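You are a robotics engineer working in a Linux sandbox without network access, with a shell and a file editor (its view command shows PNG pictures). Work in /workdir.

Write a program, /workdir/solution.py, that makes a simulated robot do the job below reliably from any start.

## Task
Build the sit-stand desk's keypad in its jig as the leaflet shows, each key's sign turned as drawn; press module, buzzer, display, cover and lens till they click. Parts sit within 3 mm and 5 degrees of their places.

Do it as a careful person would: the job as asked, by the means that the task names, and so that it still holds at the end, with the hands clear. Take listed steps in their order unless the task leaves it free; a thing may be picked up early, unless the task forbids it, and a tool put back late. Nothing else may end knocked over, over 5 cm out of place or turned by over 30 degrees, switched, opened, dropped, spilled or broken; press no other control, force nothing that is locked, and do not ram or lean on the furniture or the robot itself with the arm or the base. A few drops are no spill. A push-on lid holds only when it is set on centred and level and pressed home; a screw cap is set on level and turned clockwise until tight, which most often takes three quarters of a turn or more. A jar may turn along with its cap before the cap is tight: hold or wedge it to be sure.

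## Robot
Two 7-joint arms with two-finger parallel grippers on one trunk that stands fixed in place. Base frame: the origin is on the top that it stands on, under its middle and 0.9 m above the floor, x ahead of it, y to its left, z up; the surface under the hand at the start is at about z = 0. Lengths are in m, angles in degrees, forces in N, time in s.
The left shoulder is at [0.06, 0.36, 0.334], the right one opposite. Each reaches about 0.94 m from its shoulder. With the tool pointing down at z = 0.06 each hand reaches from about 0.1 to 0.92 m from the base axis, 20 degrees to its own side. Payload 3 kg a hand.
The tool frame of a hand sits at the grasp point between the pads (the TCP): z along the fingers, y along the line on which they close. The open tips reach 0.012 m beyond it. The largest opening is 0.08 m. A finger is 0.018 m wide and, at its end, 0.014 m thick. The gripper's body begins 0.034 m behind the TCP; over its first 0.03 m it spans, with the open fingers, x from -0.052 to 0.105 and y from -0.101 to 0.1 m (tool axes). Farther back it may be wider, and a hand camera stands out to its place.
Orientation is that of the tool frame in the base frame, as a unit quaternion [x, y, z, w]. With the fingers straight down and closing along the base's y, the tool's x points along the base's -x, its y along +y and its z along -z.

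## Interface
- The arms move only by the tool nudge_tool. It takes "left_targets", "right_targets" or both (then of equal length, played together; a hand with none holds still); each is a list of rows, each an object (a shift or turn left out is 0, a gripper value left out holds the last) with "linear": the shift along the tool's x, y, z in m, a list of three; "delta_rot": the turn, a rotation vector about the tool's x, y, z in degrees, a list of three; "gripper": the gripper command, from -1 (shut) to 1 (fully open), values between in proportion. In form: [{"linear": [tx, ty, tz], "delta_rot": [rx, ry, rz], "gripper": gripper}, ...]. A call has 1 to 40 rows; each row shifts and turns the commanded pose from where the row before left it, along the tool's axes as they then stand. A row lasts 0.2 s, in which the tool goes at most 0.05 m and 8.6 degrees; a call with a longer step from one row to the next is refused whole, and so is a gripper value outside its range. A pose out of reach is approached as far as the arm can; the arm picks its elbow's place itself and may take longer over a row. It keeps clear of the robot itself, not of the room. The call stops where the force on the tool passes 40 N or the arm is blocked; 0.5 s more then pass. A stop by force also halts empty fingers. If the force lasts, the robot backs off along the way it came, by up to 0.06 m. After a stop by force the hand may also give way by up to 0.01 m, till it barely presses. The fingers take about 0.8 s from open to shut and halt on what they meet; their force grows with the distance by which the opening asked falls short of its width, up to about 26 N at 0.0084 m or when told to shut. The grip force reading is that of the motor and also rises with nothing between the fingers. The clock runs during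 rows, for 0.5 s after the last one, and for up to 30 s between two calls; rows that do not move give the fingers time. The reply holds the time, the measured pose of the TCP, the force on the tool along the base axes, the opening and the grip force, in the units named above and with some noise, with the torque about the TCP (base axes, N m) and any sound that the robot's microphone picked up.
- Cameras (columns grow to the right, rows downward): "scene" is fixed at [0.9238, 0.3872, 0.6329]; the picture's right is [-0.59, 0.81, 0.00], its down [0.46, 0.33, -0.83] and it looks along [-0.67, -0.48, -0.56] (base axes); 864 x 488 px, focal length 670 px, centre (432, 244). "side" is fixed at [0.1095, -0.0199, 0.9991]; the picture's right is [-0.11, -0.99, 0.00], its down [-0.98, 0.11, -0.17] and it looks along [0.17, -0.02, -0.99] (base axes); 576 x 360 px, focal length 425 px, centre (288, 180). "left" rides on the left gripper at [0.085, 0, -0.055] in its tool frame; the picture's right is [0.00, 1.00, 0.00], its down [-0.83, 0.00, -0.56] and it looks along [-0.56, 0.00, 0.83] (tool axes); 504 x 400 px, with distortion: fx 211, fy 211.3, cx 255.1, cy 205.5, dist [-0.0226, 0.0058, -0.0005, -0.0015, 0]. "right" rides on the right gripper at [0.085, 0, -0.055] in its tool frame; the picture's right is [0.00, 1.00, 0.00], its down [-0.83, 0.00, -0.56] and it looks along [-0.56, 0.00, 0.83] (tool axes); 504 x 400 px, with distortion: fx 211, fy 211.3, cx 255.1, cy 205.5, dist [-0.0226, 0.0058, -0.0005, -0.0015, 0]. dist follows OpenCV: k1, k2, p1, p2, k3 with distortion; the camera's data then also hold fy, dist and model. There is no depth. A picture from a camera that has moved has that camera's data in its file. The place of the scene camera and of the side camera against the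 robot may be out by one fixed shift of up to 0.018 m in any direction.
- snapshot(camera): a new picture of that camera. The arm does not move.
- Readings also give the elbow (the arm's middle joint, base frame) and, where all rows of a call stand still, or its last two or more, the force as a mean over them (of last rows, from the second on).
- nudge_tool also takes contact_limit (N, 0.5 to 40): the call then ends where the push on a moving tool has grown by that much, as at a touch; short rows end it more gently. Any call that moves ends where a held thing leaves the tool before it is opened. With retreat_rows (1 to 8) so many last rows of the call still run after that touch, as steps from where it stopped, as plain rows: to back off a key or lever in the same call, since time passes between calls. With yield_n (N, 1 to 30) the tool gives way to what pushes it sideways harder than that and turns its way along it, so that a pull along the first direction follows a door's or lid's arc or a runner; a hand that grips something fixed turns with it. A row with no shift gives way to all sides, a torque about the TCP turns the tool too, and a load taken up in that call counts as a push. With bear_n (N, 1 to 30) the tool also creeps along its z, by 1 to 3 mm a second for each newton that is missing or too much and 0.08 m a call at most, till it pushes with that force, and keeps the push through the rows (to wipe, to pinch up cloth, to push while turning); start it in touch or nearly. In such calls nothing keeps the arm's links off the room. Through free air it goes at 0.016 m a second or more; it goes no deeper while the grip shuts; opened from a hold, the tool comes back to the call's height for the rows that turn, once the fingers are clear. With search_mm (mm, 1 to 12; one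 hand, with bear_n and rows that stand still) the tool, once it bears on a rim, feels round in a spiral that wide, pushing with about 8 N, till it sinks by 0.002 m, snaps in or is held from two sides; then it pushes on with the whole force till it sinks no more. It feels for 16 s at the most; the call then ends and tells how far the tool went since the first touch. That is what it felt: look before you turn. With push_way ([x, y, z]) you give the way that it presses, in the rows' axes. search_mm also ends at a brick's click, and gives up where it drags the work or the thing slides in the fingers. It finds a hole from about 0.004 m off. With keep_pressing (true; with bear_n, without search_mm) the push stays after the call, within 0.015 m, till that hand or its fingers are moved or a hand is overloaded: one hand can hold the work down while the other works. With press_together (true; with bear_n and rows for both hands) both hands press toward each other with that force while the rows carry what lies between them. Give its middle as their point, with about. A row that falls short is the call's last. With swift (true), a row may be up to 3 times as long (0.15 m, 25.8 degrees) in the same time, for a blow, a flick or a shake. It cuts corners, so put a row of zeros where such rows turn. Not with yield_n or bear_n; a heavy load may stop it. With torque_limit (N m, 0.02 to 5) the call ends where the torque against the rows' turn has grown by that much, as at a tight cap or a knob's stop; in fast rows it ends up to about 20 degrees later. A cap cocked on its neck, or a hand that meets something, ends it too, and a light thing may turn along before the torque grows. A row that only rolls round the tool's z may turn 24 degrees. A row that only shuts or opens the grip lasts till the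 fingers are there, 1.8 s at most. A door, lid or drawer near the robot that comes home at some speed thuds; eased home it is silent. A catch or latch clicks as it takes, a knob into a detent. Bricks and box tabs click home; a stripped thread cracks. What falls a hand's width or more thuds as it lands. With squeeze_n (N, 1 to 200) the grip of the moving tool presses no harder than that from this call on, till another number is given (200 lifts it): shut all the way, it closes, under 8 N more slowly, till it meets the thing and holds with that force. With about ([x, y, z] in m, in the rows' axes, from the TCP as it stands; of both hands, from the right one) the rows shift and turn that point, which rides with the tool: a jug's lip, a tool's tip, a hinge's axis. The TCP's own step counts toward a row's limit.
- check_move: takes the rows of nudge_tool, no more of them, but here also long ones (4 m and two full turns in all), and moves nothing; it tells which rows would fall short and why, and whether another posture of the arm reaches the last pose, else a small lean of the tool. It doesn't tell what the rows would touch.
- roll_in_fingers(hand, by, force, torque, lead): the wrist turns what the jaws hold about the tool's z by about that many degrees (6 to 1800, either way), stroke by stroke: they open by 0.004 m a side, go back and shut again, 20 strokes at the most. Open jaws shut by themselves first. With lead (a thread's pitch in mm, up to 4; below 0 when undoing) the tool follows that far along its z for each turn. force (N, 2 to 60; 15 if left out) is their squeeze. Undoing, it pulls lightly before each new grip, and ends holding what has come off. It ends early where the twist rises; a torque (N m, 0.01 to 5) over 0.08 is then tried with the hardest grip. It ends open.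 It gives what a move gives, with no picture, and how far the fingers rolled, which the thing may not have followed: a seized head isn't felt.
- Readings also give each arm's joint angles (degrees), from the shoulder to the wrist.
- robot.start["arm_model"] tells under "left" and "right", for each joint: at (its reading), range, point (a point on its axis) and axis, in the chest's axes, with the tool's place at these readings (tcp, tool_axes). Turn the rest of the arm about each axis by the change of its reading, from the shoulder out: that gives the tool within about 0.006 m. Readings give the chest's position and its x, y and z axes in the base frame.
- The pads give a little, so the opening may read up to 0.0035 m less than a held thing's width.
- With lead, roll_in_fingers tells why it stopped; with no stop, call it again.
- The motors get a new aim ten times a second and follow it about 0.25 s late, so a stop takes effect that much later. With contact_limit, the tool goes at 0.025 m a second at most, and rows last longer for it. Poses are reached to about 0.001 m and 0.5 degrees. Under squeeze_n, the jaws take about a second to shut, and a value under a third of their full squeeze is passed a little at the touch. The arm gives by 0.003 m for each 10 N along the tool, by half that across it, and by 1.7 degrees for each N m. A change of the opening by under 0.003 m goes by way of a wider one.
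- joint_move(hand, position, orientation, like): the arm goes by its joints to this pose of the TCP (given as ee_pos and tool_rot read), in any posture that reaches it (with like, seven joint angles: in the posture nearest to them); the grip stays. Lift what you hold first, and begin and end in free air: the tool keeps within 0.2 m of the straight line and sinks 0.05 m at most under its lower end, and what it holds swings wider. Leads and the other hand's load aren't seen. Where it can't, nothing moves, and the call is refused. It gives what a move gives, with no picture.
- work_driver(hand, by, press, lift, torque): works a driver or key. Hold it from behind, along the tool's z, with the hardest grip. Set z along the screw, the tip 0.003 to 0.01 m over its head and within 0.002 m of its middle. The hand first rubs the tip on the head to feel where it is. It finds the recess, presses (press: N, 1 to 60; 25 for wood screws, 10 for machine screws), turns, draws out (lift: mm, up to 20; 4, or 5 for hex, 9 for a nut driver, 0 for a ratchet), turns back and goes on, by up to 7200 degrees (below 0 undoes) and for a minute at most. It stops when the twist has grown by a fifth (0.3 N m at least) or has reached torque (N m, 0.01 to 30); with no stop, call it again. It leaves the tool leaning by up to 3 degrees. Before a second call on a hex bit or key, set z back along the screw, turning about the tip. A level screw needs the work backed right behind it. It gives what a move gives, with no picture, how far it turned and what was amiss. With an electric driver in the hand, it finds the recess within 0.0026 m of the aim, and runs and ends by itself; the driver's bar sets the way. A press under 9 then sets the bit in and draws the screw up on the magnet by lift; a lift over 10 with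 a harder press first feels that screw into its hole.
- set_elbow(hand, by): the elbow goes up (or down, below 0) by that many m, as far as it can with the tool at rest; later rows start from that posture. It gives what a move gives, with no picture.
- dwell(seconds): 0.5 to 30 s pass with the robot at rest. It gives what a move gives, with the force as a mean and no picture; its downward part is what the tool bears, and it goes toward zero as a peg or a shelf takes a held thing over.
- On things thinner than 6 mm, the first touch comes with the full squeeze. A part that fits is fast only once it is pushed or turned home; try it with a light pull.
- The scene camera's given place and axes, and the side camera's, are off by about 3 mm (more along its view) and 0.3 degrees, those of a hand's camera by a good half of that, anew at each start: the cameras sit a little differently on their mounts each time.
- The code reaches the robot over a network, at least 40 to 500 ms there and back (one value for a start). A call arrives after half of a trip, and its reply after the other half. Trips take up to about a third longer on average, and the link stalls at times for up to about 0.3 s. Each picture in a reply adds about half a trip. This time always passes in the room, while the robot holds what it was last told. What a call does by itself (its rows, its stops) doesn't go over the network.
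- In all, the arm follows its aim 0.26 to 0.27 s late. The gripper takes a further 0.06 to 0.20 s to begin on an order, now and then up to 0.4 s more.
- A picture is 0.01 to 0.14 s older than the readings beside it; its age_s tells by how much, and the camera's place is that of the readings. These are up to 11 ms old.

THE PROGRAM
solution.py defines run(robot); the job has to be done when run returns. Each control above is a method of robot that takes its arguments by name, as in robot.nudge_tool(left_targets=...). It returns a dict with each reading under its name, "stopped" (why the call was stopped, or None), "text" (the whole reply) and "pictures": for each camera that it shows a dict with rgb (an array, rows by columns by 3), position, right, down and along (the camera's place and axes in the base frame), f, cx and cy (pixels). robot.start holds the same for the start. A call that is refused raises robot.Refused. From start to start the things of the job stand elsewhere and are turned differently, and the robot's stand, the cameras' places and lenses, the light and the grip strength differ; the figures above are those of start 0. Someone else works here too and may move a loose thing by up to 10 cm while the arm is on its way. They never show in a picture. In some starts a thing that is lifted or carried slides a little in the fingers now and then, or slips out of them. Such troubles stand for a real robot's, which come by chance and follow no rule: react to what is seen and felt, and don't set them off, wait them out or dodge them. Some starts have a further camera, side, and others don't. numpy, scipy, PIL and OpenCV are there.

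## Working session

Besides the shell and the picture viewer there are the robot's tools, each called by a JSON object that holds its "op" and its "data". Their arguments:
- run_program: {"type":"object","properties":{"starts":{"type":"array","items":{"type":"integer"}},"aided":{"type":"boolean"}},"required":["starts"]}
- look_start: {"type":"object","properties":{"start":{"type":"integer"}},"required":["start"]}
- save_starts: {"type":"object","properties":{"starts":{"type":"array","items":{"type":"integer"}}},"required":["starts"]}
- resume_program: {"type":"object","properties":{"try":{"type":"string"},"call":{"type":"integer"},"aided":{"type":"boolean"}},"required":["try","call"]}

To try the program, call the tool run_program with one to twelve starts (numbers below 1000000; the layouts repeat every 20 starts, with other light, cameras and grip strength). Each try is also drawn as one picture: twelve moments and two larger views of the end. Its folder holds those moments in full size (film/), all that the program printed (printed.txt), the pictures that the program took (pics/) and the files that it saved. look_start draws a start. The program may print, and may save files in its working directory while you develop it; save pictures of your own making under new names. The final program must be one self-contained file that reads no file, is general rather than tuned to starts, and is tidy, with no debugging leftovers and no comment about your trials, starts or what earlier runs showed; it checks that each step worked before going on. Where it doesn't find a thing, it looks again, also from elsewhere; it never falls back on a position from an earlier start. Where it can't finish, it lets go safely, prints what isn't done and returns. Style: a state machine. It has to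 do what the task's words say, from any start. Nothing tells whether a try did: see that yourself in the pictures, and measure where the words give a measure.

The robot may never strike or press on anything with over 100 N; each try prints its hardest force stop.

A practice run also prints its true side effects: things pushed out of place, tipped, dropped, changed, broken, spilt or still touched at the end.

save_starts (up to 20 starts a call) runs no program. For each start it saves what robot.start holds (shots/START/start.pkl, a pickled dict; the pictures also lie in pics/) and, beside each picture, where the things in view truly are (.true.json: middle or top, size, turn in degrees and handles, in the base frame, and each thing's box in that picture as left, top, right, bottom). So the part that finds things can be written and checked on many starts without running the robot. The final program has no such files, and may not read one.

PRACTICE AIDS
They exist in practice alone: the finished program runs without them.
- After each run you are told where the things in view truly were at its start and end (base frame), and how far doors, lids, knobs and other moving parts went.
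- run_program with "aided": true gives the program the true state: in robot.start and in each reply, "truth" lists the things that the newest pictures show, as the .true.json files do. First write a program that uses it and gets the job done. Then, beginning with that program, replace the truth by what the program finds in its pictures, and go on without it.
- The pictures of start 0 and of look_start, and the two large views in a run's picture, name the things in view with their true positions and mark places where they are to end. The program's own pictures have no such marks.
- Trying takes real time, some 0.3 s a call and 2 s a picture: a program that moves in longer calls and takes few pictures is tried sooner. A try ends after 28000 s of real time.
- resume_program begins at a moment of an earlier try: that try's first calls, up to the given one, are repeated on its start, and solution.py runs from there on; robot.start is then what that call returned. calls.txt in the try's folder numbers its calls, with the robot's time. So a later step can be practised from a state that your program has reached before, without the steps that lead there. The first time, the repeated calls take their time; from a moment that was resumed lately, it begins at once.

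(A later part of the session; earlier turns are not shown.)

```bash
cd /workdir && ls -la . src dev runs && wc -l src/*.py dev/*.py && cat dev/build.sh && cat src/a_geometry.py src/b_shapes.py
```

```text
.:
total 68
drwxr-xr-x 10 agent agent  4096 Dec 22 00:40 .
drwxr-xr-x 22 root  root   4096 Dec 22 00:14 ..
drwxr-xr-x  2 agent agent  4096 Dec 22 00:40 __pycache__
drwxr-xr-x  3 agent agent  4096 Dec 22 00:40 dev
drwxr-xr-x  2 agent agent  4096 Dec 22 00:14 pics
drwxr-xr-x  8 agent agent  4096 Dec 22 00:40 runs
drwxr-xr-x 22 agent agent  4096 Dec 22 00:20 shots
-rw-r--r--  1 agent agent 25063 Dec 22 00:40 solution.py
drwxr-xr-x  2 agent agent  4096 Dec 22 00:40 src
drwxr-xr-x  3 agent agent  4096 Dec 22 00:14 start0
drwxr-xr-x  2 agent agent  4096 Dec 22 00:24 v

dev:
total 80
drwxr-xr-x  3 agent agent 4096 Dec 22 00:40 .
drwxr-xr-x 10 agent agent 4096 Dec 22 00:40 ..
-rw-r--r--  1 agent agent 1158 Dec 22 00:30 P1.pkl
-rw-r--r--  1 agent agent 1518 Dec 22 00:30 P2.pkl
drwxr-xr-x  2 agent agent 4096 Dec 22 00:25 __pycache__
-rwxr-xr-x  1 agent agent  151 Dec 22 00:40 build.sh
-rw-r--r--  1 agent agent 1813 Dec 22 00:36 cal4.pkl
-rw-r--r--  1 agent agent 2249 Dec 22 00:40 e1.py
-rw-r--r--  1 agent agent 2037 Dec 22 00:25 explib.py
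-rw-r--r--  1 agent agent 5095 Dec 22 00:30 fit0.py
-rw-r--r--  1 agent agent 1445 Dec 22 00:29 geo.py
-rw-r--r--  1 agent agent 1550 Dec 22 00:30 m1.py
-rw-r--r--  1 agent agent 1072 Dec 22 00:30 m2.py
-rw-r--r--  1 agent agent 3263 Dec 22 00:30 m3.py
-rw-r--r--  1 agent agent  928 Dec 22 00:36 m4.py
-rw-r--r--  1 agent agent 1938 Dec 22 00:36 m5.py
-rw-r--r--  1 agent agent 1521 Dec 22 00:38 m6.py
-rw-r--r--  1 agent agent  877 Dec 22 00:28 mont.py
-rw-r--r--  1 agent agent 1499 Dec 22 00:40 recorder.py

runs:
total 32
drwxr-xr-x  8 agent agent 4096 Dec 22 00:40 .
drwxr-xr-x 10 agent agent 4096 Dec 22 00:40 ..
drwxr-xr-x  4 agent agent 4096 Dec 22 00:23 002_start0
drwxr-xr-x  4 agent agent 4096 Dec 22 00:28 003_start0
drwxr-xr-x  4 agent agent 4096 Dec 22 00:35 004_start0
drwxr-xr-x  4 agent agent 4096 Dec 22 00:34 004_start1
drwxr-xr-x  4 agent agent 4096 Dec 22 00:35 004_start2
drwxr-xr-x  4 agent agent 4096 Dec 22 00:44 005_start0

src:
total 32
drwxr-xr-x  2 agent agent 4096 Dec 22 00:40 .
drwxr-xr-x 10 agent agent 4096 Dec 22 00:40 ..
-rw-r--r--  1 agent agent 3911 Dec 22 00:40 a_geometry.py
-rw-r--r--  1 agent agent 6341 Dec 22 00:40 b_shapes.py
-rw-r--r--  1 agent agent 7009 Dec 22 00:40 c_vision.py
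-rw-r--r--  1 agent agent 4054 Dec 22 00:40 d_arm.py
  121 src/a_geometry.py
  149 src/b_shapes.py
  142 src/c_vision.py
   97 src/d_arm.py
   31 dev/e1.py
   39 dev/explib.py
   93 dev/fit0.py
   25 dev/geo.py
   20 dev/m1.py
   20 dev/m2.py
   42 dev/m3.py
   18 dev/m4.py
   31 dev/m5.py
   21 dev/m6.py
   14 dev/mont.py
   31 dev/recorder.py
  894 total
#!/bin/bash
# usage: build.sh [files after the library...]
cd /workdir; cat "$@" > solution.py; python3 -m py_compile solution.py && wc -l solution.py
import itertools
from dataclasses import dataclass, field

import cv2
import numpy as np
from scipy.spatial.transform import Rotation

MM = 0.001
X, Y, Z = np.eye(3)


# ---------------------------------------------------------------- geometry

def unit(v):
    return v / (np.linalg.norm(v, axis=-1, keepdims=True) + 1e-12)


def turn(axis, degrees=1.0):
    """Rotation matrix about an axis; with one argument, from a rotation vector in degrees."""
    return Rotation.from_rotvec(np.asarray(axis, float) * degrees, degrees=True).as_matrix()


def turn_of(rotation):
    return Rotation.from_matrix(rotation).as_rotvec(degrees=True)


def wrap(degrees, period=360.0):
    return (degrees + period / 2) % period - period / 2


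def angle_between(a, b):
    return float(np.degrees(np.arccos(np.clip(unit(a) @ unit(b), -1, 1))))


def swing(a, b):
    """Rotation vector (degrees) of the shortest turn from direction a to direction b."""
    return unit(np.cross(a, b)) * angle_between(a, b)


def make_pose(position=(0, 0, 0), rotation=None):
    pose = np.eye(4)
    pose[:3, 3] = position
    if rotation is not None:
        pose[:3, :3] = rotation
    return pose


def flat_pose(position, yaw):
    return make_pose(position, turn(Z, yaw))


def inverse(pose):
    return make_pose(-pose[:3, :3].T @ pose[:3, 3], pose[:3, :3].T)


def apply(pose, points):
    return np.asarray(points) @ pose[:3, :3].T + pose[:3, 3]


def shifted(pose, shift):
    return make_pose(pose[:3, 3] + shift, pose[:3, :3])


def yaw_of(pose):
    return float(np.degrees(np.arctan2(pose[1, 0] - pose[0, 1], pose[0, 0] + pose[1, 1])))


def tilt_of(pose):
    return angle_between(pose[:3, 2], Z)


def gap_between(a, b):
    """Distance and angle between two poses."""
    return (float(np.linalg.norm(a[:3, 3] - b[:3, 3])),
            float(np.linalg.norm(turn_of(a[:3, :3].T @ b[:3, :3]))))


@dataclass
class Block:
    """A solid box, or a cylinder along its z."""
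    pose: np.ndarray
    half: np.ndarray
    round: bool = False

    @staticmethod
    def of(x, y, z, round=False):
        """From three (low, high) ranges in mm."""
        ranges = np.sort(np.array([x, y, z], float)) * MM
        return Block(make_pose(ranges.mean(1)), np.ptp(ranges, axis=1) / 2, round)

    def at(self, pose, grow=0.0):
        return Block(pose @ self.pose, self.half + grow, self.round)

    def distance(self, points):
        """Distance from the surface, below zero inside."""
        local = np.abs(apply(inverse(self.pose), points))
        beyond = local - self.half
        if self.round:
            beyond = np.c_[np.hypot(local[:, 0], local[:, 1]) - self.half[0], beyond[:, 2]]
        return np.linalg.norm(np.maximum(beyond, 0), axis=1) + np.minimum(beyond.max(1), 0)

    def hides(self, points, eye):
        """Which of the points the block hides from the eye."""
        to_local = inverse(self.pose)
        start = apply(to_local, points)
        way = apply(to_local, eye) - start + 1e-12
        a, b = (-self.half - start) / way, (self.half - start) / way
        enter, leave = np.minimum(a, b).max(1), np.maximum(a, b).min(1)
        if self.round:
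            length = (way[:, :2] ** 2).sum(1)
            nearest = -(start[:, :2] * way[:, :2]).sum(1) / length
            miss = ((start[:, :2] + nearest[:, None] * way[:, :2]) ** 2).sum(1)
            chord = np.sqrt(np.maximum(self.half[0] ** 2 - miss, 0) / length)
            enter, leave = np.maximum(enter, nearest - chord), np.minimum(leave, nearest + chord)
        return np.maximum(enter, 0) < np.minimum(leave, 1)

    def skin(self, spacing):
        """Points spread over the surface of the block's box."""
        ticks = [np.linspace(-h, h, int(np.ceil(2 * h / spacing)) + 1) for h in self.half]
        grid = np.stack(np.meshgrid(*ticks), -1).reshape(-1, 3)
        return apply(self.pose, grid[(np.abs(grid) > self.half - 1e-9).any(1)])


# ---------------------------------------------------------------- the parts' shapes

class Shape:
    """A rigid thing as a camera sees it: points along its edges, and the solids that hide them.

    Measures are given in mm. An edge point shows when either of its two normals faces the camera.
    """

    def __init__(self, spacing):
        self.spacing = spacing
        self.edges = np.zeros((0, 4, 3))
        self.blocks = []
        self.hull = []

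    def add(self, points, tangents, first, second):
        rows = np.stack(np.broadcast_arrays(np.asarray(points) * MM, tangents, first, second), 1)
        self.edges = np.concatenate([self.edges, rows])
        return self

    def line(self, a, b, first=Z, second=Z):
        a, b = np.array(a, float), np.array(b, float)
        count = max(1, int(np.linalg.norm(b - a) / self.spacing))
        along = (np.arange(count)[:, None] + 1) / (count + 1)
        return self.add(a + (b - a) * along, unit(b - a), first, second)

    def polygon(self, corners, z):
        for a, b in zip(corners, corners[1:] + corners[:1]):
            self.line((*a, z), (*b, z))
        return self

    def rect(self, x, y, length, width, z, face=Z, wall=0):
        """A level rectangle. It shows with its face, or with its wall (1 outer, -1 inner)."""
        centre, half = np.array([x, y, z], float), np.array([length, width, 0]) / 2
        for out, along in ((X, Y), (Y, X), (-X, Y), (-Y, X)):
            middle = centre + out * half
            self.line(middle - along * half, middle + along * half, face, wall * out)
        return self

    def circle(self, x, y, radius, z, face=Z, wall=0):
        angles = np.linspace(0, 2 * np.pi, max(10, int(6.3 * radius / self.spacing)), endpoint=False)
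        out = np.c_[np.cos(angles), np.sin(angles), 0 * angles]
        return self.add([x, y, z] + radius * out, np.cross(Z, out), face, wall * out)

    def solid(self, length, width, low, high, round=False):
        self.blocks.append(Block.of((-length / 2, length / 2), (-width / 2, width / 2), (low, high), round))
        return self

    def box(self, length, width, low, high, foot=True):
        self.rect(0, 0, length, width, high, Z, 1).solid(length, width, low, high)
        if foot:
            self.rect(0, 0, length, width, low, -Z, 1)
        for i, j in itertools.product((-1, 1), repeat=2):
            corner = (i * length / 2, j * width / 2)
            if high - low > 3:
                self.line((*corner, low), (*corner, high), i * X, j * Y)
        return self

    def drum(self, radius, low, high, foot=True):
        self.circle(0, 0, radius, high, Z, 1).solid(2 * radius, 2 * radius, low, high, round=True)
        return self.circle(0, 0, radius, low, -Z, 1) if foot else self

    def blocks_at(self, pose, grow=0.0):
        return [block.at(pose, grow) for block in self.blocks]

    def seen_from(self, eye):
        """The edge points that show from an eye in the shape's own frame, and their tangents."""
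        to_eye = unit(eye - self.edges[:, 0])
        facing = np.einsum('nij,nj->ni', self.edges[:, 2:], to_eye).max(1) > 0.15
        points, tangents = self.edges[facing, 0], self.edges[facing, 1]
        for block in self.blocks:
            radius, reach = block.half[0], np.hypot(*eye[:2])
            if block.round and block.half[2] > 2 * MM and reach > 0.4 * np.linalg.norm(eye):
                angles = np.arctan2(eye[1], eye[0]) + np.array([-1, 1]) * np.arccos(radius / reach)
                sides = [[radius * np.cos(a), radius * np.sin(a), z * block.half[2]]
                         for a in angles for z in np.linspace(-0.7, 0.7, 5)]
                points = np.r_[points, apply(block.pose, sides)]
                tangents = np.r_[tangents, np.tile(Z, (len(sides), 1))]
        shown = np.ones(len(points), bool)
        for block in self.blocks:
            shown &= ~block.at(np.eye(4), -0.3 * MM).hides(points, eye)
        return points[shown], tangents[shown]


NONE = np.zeros(3)
KEYS_X = (-22, 12, 46, 80)
PINS = ((-5, 18.5), (63, -18.5))
DISPLAY_AT, MODULE_AT, BUZZER_AT, FRAME_AT = (-68, 10.4), (-89, -14.4), (-57, -14.4), (29, 0)
SIGNS = {
    'arrow': (None, [(0, 6.6), (7.2, -5.6), (-7.2, -5.6)]),
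    'sit': ((-2, 6, 2.6), [(-3.6, 2.7), (-0.9, 2.7), (-0.9, -1.7), (4.6, -1.9), (4.8, -8.7), (2.1, -8.7),
                           (2.1, -4.5), (-3.4, -4.3)]),
    'stand': ((0, 6.9, 2.55), [(-2.9, 3.9), (2.9, 3.9), (2.8, -9.3), (-2.8, -9.3)]),
}


def jig_shape():
    """The wooden jig with the keypad's shell in it; its origin is level with the wood's top."""
    return Shape(5).rect(0, 0, 227.2, 75.2, 0, NONE, -1).rect(0, 0, 227.2, 75.2, 0, NONE, 1) \
        .rect(0, 0, 211.2, 59.2, 0)


def board_shape():
    shape = Shape(2.5).rect(0, 0, 201.6, 49.8, 1.6, NONE, -1).solid(202, 50, 0, 1.6)
    for x in KEYS_X:
        shape.circle(x, 0, 10.56, 3.7, NONE, -1).circle(x, 0, 8.44, 3.7, NONE, 1).circle(x, 0, 6.1, 1.9)
    shape.circle(*BUZZER_AT, 8.0, 3.7, NONE, -1).circle(*BUZZER_AT, 6.3, 3.7, NONE, 1)
    for x, y in PINS:
        shape.circle(x, y, 2.6, 1.6)
    return shape


def frame_shape():
    shape = Shape(3).box(134.8, 46, 0, 10.5)
    for x in KEYS_X:
        shape.rect(x - FRAME_AT[0], 0, 26.75, 26.75, 10.5)
    for x, y in PINS:
        shape.circle(x - FRAME_AT[0], y, 2.5, 10.5)
    return shape


def cover_shape():
    shape = Shape(3).box(209.7, 58, 0, 13.7).rect(*DISPLAY_AT, 43.8, 22.2, 13.7)
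    for x in KEYS_X:
        shape.rect(x, 0, 23.7, 23.7, 13.7)
    return shape


def key_shape(sign):
    head, body = SIGNS[sign]
    shape = Shape(1.6).box(26.1, 26.1, 0, 4.1).box(21.6, 21.6, 4.1, 15.6, foot=False).polygon(body, 15.6)
    return shape.circle(*head, 15.6) if head else shape


SHAPES = {
    'jig': jig_shape(),
    'board': board_shape(),
    'module': Shape(1.2).box(17.8, 11.8, 0, 8.4).rect(0, 0, 11.9, 9, 9.5).solid(12, 9, 8, 9.5),
    'buzzer': Shape(1.0).drum(5.7, 0, 9.4).circle(0, 0, 1.2, 9.4),
    'display': Shape(2).box(45.8, 23.9, 0, 10).rect(0, 0, 43.5, 21.6, 10),
    'dome': Shape(1.0).drum(7.9, 0, 7.2).drum(5.4, 7.2, 9.6, foot=False),
    'frame': frame_shape(),
    'arrow': key_shape('arrow'),
    'sit': key_shape('sit'),
    'stand': key_shape('stand'),
    'cover': cover_shape(),
    'lens': Shape(2).box(49.6, 27, 4, 5.7).solid(43, 21, 0, 4),
}
```

```bash
cd /workdir && cat src/c_vision.py src/d_arm.py dev/recorder.py dev/e1.py
```

```text
# ---------------------------------------------------------------- pictures and edge fitting

def gripper_blocks(opening):
    """The fingers and the hand's body in the tool frame."""
    inner = opening / MM / 2
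    blocks = [Block.of((-24, 24), (-102, 102), (-100, -34))]
    for side in (-1, 1):
        blocks.append(Block.of((-9, 9), (side * inner, side * (inner + 14)), (-7, 12)))
        blocks.append(Block.of((-10, 10), (side * (inner + 8), side * (inner + 21)), (-18, -3)))
        blocks.append(Block.of((-11, 11), (side * (inner + 10), side * (inner + 28)), (-34, -18)))
    return blocks


class View:
    """One picture of a hand camera, with the pose of the tool that carried it."""

    def __init__(self, picture, tool, opening, mount):
        self.rgb = cv2.GaussianBlur(np.asarray(picture['rgb'], np.float32), (0, 0), 0.5)
        axes = Rotation.from_matrix(np.c_[picture['right'], picture['down'], picture['along']])
        self.stated = make_pose(picture['position'], axes.as_matrix())
        self.focal = np.array([picture['f'], picture.get('fy', picture['f'])])
        self.centre = np.array([picture['cx'], picture['cy']])
        self.distortion = np.array(picture.get('dist', np.zeros(5)), float)
        self.tool = tool
        self.blocks = [block.at(tool, 1.0 * MM) for block in gripper_blocks(opening)]
        self.remount(mount)

    def remount(self, mount):
        """Corrects the stated camera by a shift, a turn and a change of scale in its own frame."""
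        self.camera = self.stated @ make_pose(mount[:3], turn(mount[3:6]))
        self.eye = self.camera[:3, 3]
        self.zoom = 1 + mount[6]

    def project(self, points):
        local = (np.asarray(points) - self.eye) @ self.camera[:3, :3]
        depth = np.maximum(local[..., 2], 1e-3)
        x, y = np.clip(local[..., 0] / depth, -3, 3), np.clip(local[..., 1] / depth, -3, 3)
        k1, k2, p1, p2, k3 = self.distortion
        r2 = np.minimum(x * x + y * y, 3)
        radial = 1 + r2 * (k1 + r2 * (k2 + r2 * k3))
        bent = np.stack([x * radial + 2 * p1 * x * y + p2 * (r2 + 2 * x * x),
                         y * radial + p1 * (r2 + 2 * y * y) + 2 * p2 * x * y], -1)
        return bent * self.focal * self.zoom + self.centre

    def rays(self, pixels):
        plain = (np.asarray(pixels, float).reshape(-1, 1, 2) - self.centre) / (self.focal * self.zoom)
        ideal = cv2.undistortPoints(plain, np.eye(3), self.distortion)[:, 0]
        return unit(np.c_[ideal, np.ones(len(ideal))] @ self.camera[:3, :3].T)

    def on_level(self, pixels, z):
        rays = self.rays(pixels)
        return self.eye + rays * (z - self.eye[2]) / np.minimum(rays[:, 2:], -1e-3)

    def sample(self, pixels):
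        pixels = np.asarray(pixels, np.float32)
        return cv2.remap(self.rgb, pixels[..., 0], pixels[..., 1], cv2.INTER_CUBIC, None, cv2.BORDER_REPLICATE)

    def shows(self, points, blocks=()):
        pixels = self.project(points)
        shown = ((pixels > 4) & (pixels < np.array(self.rgb.shape[1::-1]) - 5)).all(1)
        for block in [*self.blocks, *blocks]:
            shown &= ~block.hides(points, self.eye)
        return shown

    def find_edges(self, points, tangents, reach):
        """Looks across each model edge: where the picture's edge lies, its normal and its strength."""
        pixels = self.project(points)
        along = unit(self.project(points + 1e-4 * tangents) - pixels)
        normals = np.c_[-along[:, 1], along[:, 0]]
        steps = np.arange(-reach - 1, reach + 1.01, 0.25)
        across = pixels[:, None] + normals[:, None] * steps[:, None]
        profile = sum(self.sample(across + k * along[:, None]) for k in (-1, 0, 1)) / 3
        slope = np.linalg.norm(profile[:, 4:] - profile[:, :-4], axis=2)
        before, middle, after = slope[:, :-2], slope[:, 1:-1], slope[:, 2:]
        steps = steps[3:-3]
        peaks = np.where((middle > before) & (middle >= after), middle, 0)
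        best = np.arange(len(points)), (np.sqrt(peaks) * np.exp(-(steps / reach) ** 2)).argmax(1)
        bend = np.minimum(before[best] - 2 * middle[best] + after[best], -1e-6)
        offsets = steps[best[1]] + 0.25 * np.clip(0.5 * (before[best] - after[best]) / bend, -1, 1)
        return pixels + normals * offsets[:, None], normals, peaks[best]


@dataclass
class Fit:
    pose: np.ndarray
    score: float
    count: int


def fit_shape(shape, start, views, freedom, reaches=(5, 3, 2, 1.5), blocks=(), axes=np.eye(3), mount=None):
    """Moves a shape until its edges lie on the pictures' edges.

    freedom holds how far it may plausibly be from start: three shifts (mm) and three turns
    (degrees) along axes. If mount is given, the camera's mount is fitted too and changed in place.
    The score is the share of the edge points that found a clear edge right under them.
    """
    scale = np.r_[np.array(freedom[:3]) * MM, freedom[3:]]
    if mount is not None:
        scale = np.r_[scale, [3 * MM] * 3, [0.3] * 3, 0.002]
        first_mount = mount.copy()
    pivot = apply(start, shape.edges[:, 0].mean(0))

    def pose_for(state):
        change = state * scale
        if mount is not None:
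            mount[:] = first_mount + change[6:]
            for view in views:
                view.remount(mount)
        rotation = turn(axes @ change[3:6])
        return make_pose(pivot - rotation @ pivot + axes @ change[:3], rotation) @ start

    def misses(state):
        pose = pose_for(state)
        return np.concatenate([((view.project(apply(pose, points)) - found) * normals).sum(1)
                               for view, points, found, normals in matches])

    state = np.zeros(len(scale))
    for reach in reaches:
        pose, matches, strengths = pose_for(state), [], []
        for view in views:
            points, tangents = shape.seen_from(apply(inverse(pose), view.eye))
            shown = view.shows(apply(pose, points), blocks) if len(points) else np.zeros(0, bool)
            if shown.any():
                found, normals, strength = view.find_edges(
                    apply(pose, points[shown]), tangents[shown] @ pose[:3, :3].T, reach)
                matches.append((view, points[shown], found, normals))
                strengths.append(strength)
        if not matches:
            return Fit(pose, 0.0, 0)
        trust = np.clip((np.concatenate(strengths) - 2) / 8, 0, 1)
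        miss = misses(state)
        slopes = np.stack([(misses(state + step) - miss) / 1e-3 for step in 1e-3 * np.eye(len(state))], 1)
        change = np.zeros(len(state))
        for width in (reach / 2, reach / 3, reach / 4, reach / 4):
            weights = trust / (1 + ((miss + slopes @ change) / width) ** 2) / (2 * width) ** 2
            weighted = slopes.T * weights
            change = -np.linalg.solve(weighted @ slopes + np.eye(len(state)), weighted @ miss + state)
        state = state + change
    score = np.mean(trust * np.exp(-(misses(state) / 0.8) ** 2))
    return Fit(pose_for(state), float(score), len(trust))


# ---------------------------------------------------------------- arms

DOWN = np.diag([-1.0, 1.0, -1.0])
CAMERA_AT = np.array([0.085, 0.0, -0.055])
FULL_OPENING = 0.08
TIP = 12 * MM


class Trouble(Exception):
    """A step did not go as planned; the job takes it up again."""


def tool_pose(position, yaw, pitch=0.0):
    """The tool pointing down; a pitch above zero lifts the camera's side."""
    return make_pose(position, turn(Z, yaw) @ turn(Y, pitch) @ DOWN)


class Arm:
    """One arm: keeps track of its commanded pose and turns poses into rows."""

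    def __init__(self, robot, side):
        self.robot, self.side = robot, side
        self.sign = 1 if side == 'left' else -1
        start = robot.start
        self.shoulder = np.array(start['chest position']) + start['arm_model'][side]['point'][0]
        self.mount = np.zeros(7)
        self.width = FULL_OPENING
        self.read(start)
        self.aim = self.pose

    def read(self, reply):
        self.reply = reply
        self.pose = make_pose(reply[self.side + '_ee_pos'],
                              Rotation.from_quat(reply[self.side + '_tool_rot']).as_matrix())
        self.opening = reply[self.side + '_opening']

    def wrist(self, pose):
        """A pose as yaw and lean; the yaw is counted the way that the wrist can get there."""
        lean = swing(-Z, pose[:3, 2])
        yaw = yaw_of(make_pose(rotation=turn(-lean) @ pose[:3, :3] @ DOWN))
        reach = pose[:3, 3] - self.shoulder
        middle = np.degrees(np.arctan2(reach[1], reach[0])) - 45 * self.sign
        return middle + wrap(yaw - middle), lean, abs(wrap(yaw - middle))

    def path(self, start, goals, step, turn_step=7.5):
        poses = []
        for goal in goals:
            (yaw0, lean0, _), (yaw1, lean1, _) = self.wrist(start), self.wrist(goal)
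            distance, angle = gap_between(start, goal)
            if angle < 30:
                yaw1 = yaw0 + wrap(yaw1 - yaw0)
            sweep = abs(yaw1 - yaw0) + np.linalg.norm(lean1 - lean0)
            count = max(1, int(np.ceil(max(distance / step, sweep / turn_step) - 1e-6)))
            for t in np.arange(1, count + 1) / count:
                rotation = turn(lean0 + t * (lean1 - lean0)) @ turn(Z, yaw0 + t * (yaw1 - yaw0)) @ DOWN
                poses.append(make_pose(start[:3, 3] + t * (goal[:3, 3] - start[:3, 3]), rotation))
            start = goal
        return poses

    @staticmethod
    def rows(start, poses):
        steps = [inverse(a) @ b for a, b in zip([start] + poses, poses)]
        return [{'linear': s[:3, 3].tolist(), 'delta_rot': turn_of(s[:3, :3]).tolist()} for s in steps]

    def send(self, rows, end, **options):
        """Runs rows that should end at a pose. Tells whether they did."""
        self.read(self.robot.nudge_tool(**{self.side + '_targets': rows}, **options))
        distance, angle = gap_between(self.pose, end)
        arrived = not self.reply['stopped'] and distance < 6 * MM and angle < 2
        self.aim = end if arrived else self.pose
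        return arrived

    def move(self, *goals, step=0.04, **options):
        poses = self.path(self.aim, goals, step)
        for first in range(0, len(poses), 40):
            piece = poses[first:first + 40]
            if not self.send(self.rows(self.aim, piece), piece[-1], **options):
                return False
        return True

    def can_reach(self, *goals):
        rows = self.rows(self.aim, self.path(self.aim, goals, 0.5, 45))
        try:
            reply = self.robot.check_move(**{self.side + '_targets': rows})
        except self.robot.Refused:
            return False
        return 'short' not in reply['text']

    def set_width(self, width):
        self.width = float(np.clip(width, 0, FULL_OPENING))
        self.send([{'gripper': 2 * self.width / FULL_OPENING - 1}, {}, {}], self.aim)

    def look(self, opening=None):
        picture = self.robot.snapshot(camera=self.side)['pictures'][self.side]
        return View(picture, self.pose, self.width if opening is None else opening, self.mount)


# ================= development only
import pickle as _pickle, traceback as _tb, time as _time
_LOG = open('log.txt', 'w', buffering=1) if not globals().get('_OFFLINE') else None
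def log(*a):
    print(*[np.round(x, 4).tolist() if isinstance(x, np.ndarray) else (round(float(x), 4) if isinstance(x, float) else x) for x in a], file=_LOG)
class _Rec:
    def __init__(s, robot):
        s._r = robot; s.start = robot.start; s.Refused = robot.Refused; s._n = 0
        s._f = open('calls.pkl', 'wb'); _pickle.dump(robot.start, s._f)
    def __getattr__(s, name):
        def call(**kw):
            r = getattr(s._r, name)(**kw); s._n += 1
            _pickle.dump((name, kw, r), s._f); s._f.flush()
            lines = [l for l in r['text'].split('\n') if not l.startswith(('left_', 'right_', 'chest', 'clock', 'taken', 'left joints', 'right joints'))]
            if lines and name != 'snapshot' and not (name == 'check_move' and 'short' not in r['text']):
                log(f'   [{s._n} {name} t={r.get("clock")}]', ' | '.join(lines)[:330])
            s.last = r
            if r.get('truth'): s.truth = r['truth']
            return r
        return call
_run = run
def run(robot):
    rec = _Rec(robot); t0 = _time.time(); c0 = _time.process_time()
    globals()['REC'] = rec
    try:
        _run(rec)
    except Exception:
        log(_tb.format_exc()); print(_tb.format_exc()[-600:])
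    log('real s', round(_time.time() - t0), 'cpu s', round(_time.process_time() - c0), 'calls', rec._n)

NAMES={'circuit board':'board','radio module':'module','buzzer':'buzzer','height display':'display','key dome':'dome','key frame':'frame','arrow keycap':'arrow','sit keycap':'sit','stand keycap':'stand','keypad cover':'cover','display lens':'lens'}
def pp(P): return np.r_[np.round(P[:3,3]*1e3,2),np.round(turn_of(P[:3,:3]@turn(Z,-yaw_of(P)))[:2],2),round(yaw_of(P),2)]
def err(arm,goal): return np.r_[np.round((arm.pose[:3,3]-goal[:3,3])*1e3,2),np.round(turn_of(arm.pose[:3,:3]@goal[:3,:3].T),2)]
def run(robot):
    L,R=Arm(robot,'left'),Arm(robot,'right')
    for a in (L,R):
        p=a.pose[:3,3]; a.move(tool_pose([p[0],p[1],0.35],0),tool_pose([0.38,p[1],0.35],0),tool_pose([0.33,0.52*a.sign,0.3],0))
    rng=np.random.default_rng(0)
    for a in (R,L):
      for k,mode in enumerate(['plain','dither','lift','dither2']*2):
        goal=tool_pose([0.25,-0.05+rng.uniform(-0.08,0.08),0.06],-90*a.sign)
        a.move(shifted(goal,[0.1,0.05,0.02])); a.move(shifted(goal,[0,0,0.02]),goal)
        es=[err(a,goal)]
        for it in range(4):
            e=goal[:3,3]-a.pose[:3,3]; r=turn_of(goal[:3,:3]@a.pose[:3,:3].T)
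            aim=make_pose(a.aim[:3,3]+e,turn(r)@a.aim[:3,:3])
            if mode=='plain': a.move(aim)
            elif mode=='lift': a.move(shifted(aim,[0.003,0.003,0.003]),shifted(aim,[0.003,0.003,0.003]),aim)
            elif mode=='dither':
                if it==0: aim=a.aim
                a.move(*[shifted(aim,amp*MM*np.array([np.cos(i*np.pi/2),np.sin(i*np.pi/2),0.5*np.cos(i*np.pi/2+1)])) for i,amp in enumerate(np.linspace(3,0.3,12))],aim)
            else:
                if it==0: aim=a.aim
                a.move(*[shifted(aim,amp*MM*np.array([np.cos(i*np.pi/3),np.sin(i*np.pi/3),0])) for i,amp in enumerate(np.linspace(2,0.3,15))],aim)
            es.append(err(a,goal))
        log(a.side,mode,' | '.join(' '.join('%.1f'%v for v in e[[0,1,2,5]]) for e in es))
        g2=shifted(goal,[0,0,-0.003]); a.move(shifted(a.aim,[0,0,-0.003]),step=0.001); log('      down 3:',err(a,g2))
      a.move(shifted(a.aim,[0,0,0.1]),tool_pose([0.33,0.52*a.sign,0.3],0))
    log(robot.check_move(right_targets=[dict(linear=[0,0,0.1])])['text'])
    log(R.move(shifted(R.aim,[0,0,-0.1]))); R.set_width(0); log(R.reply['text'])
```

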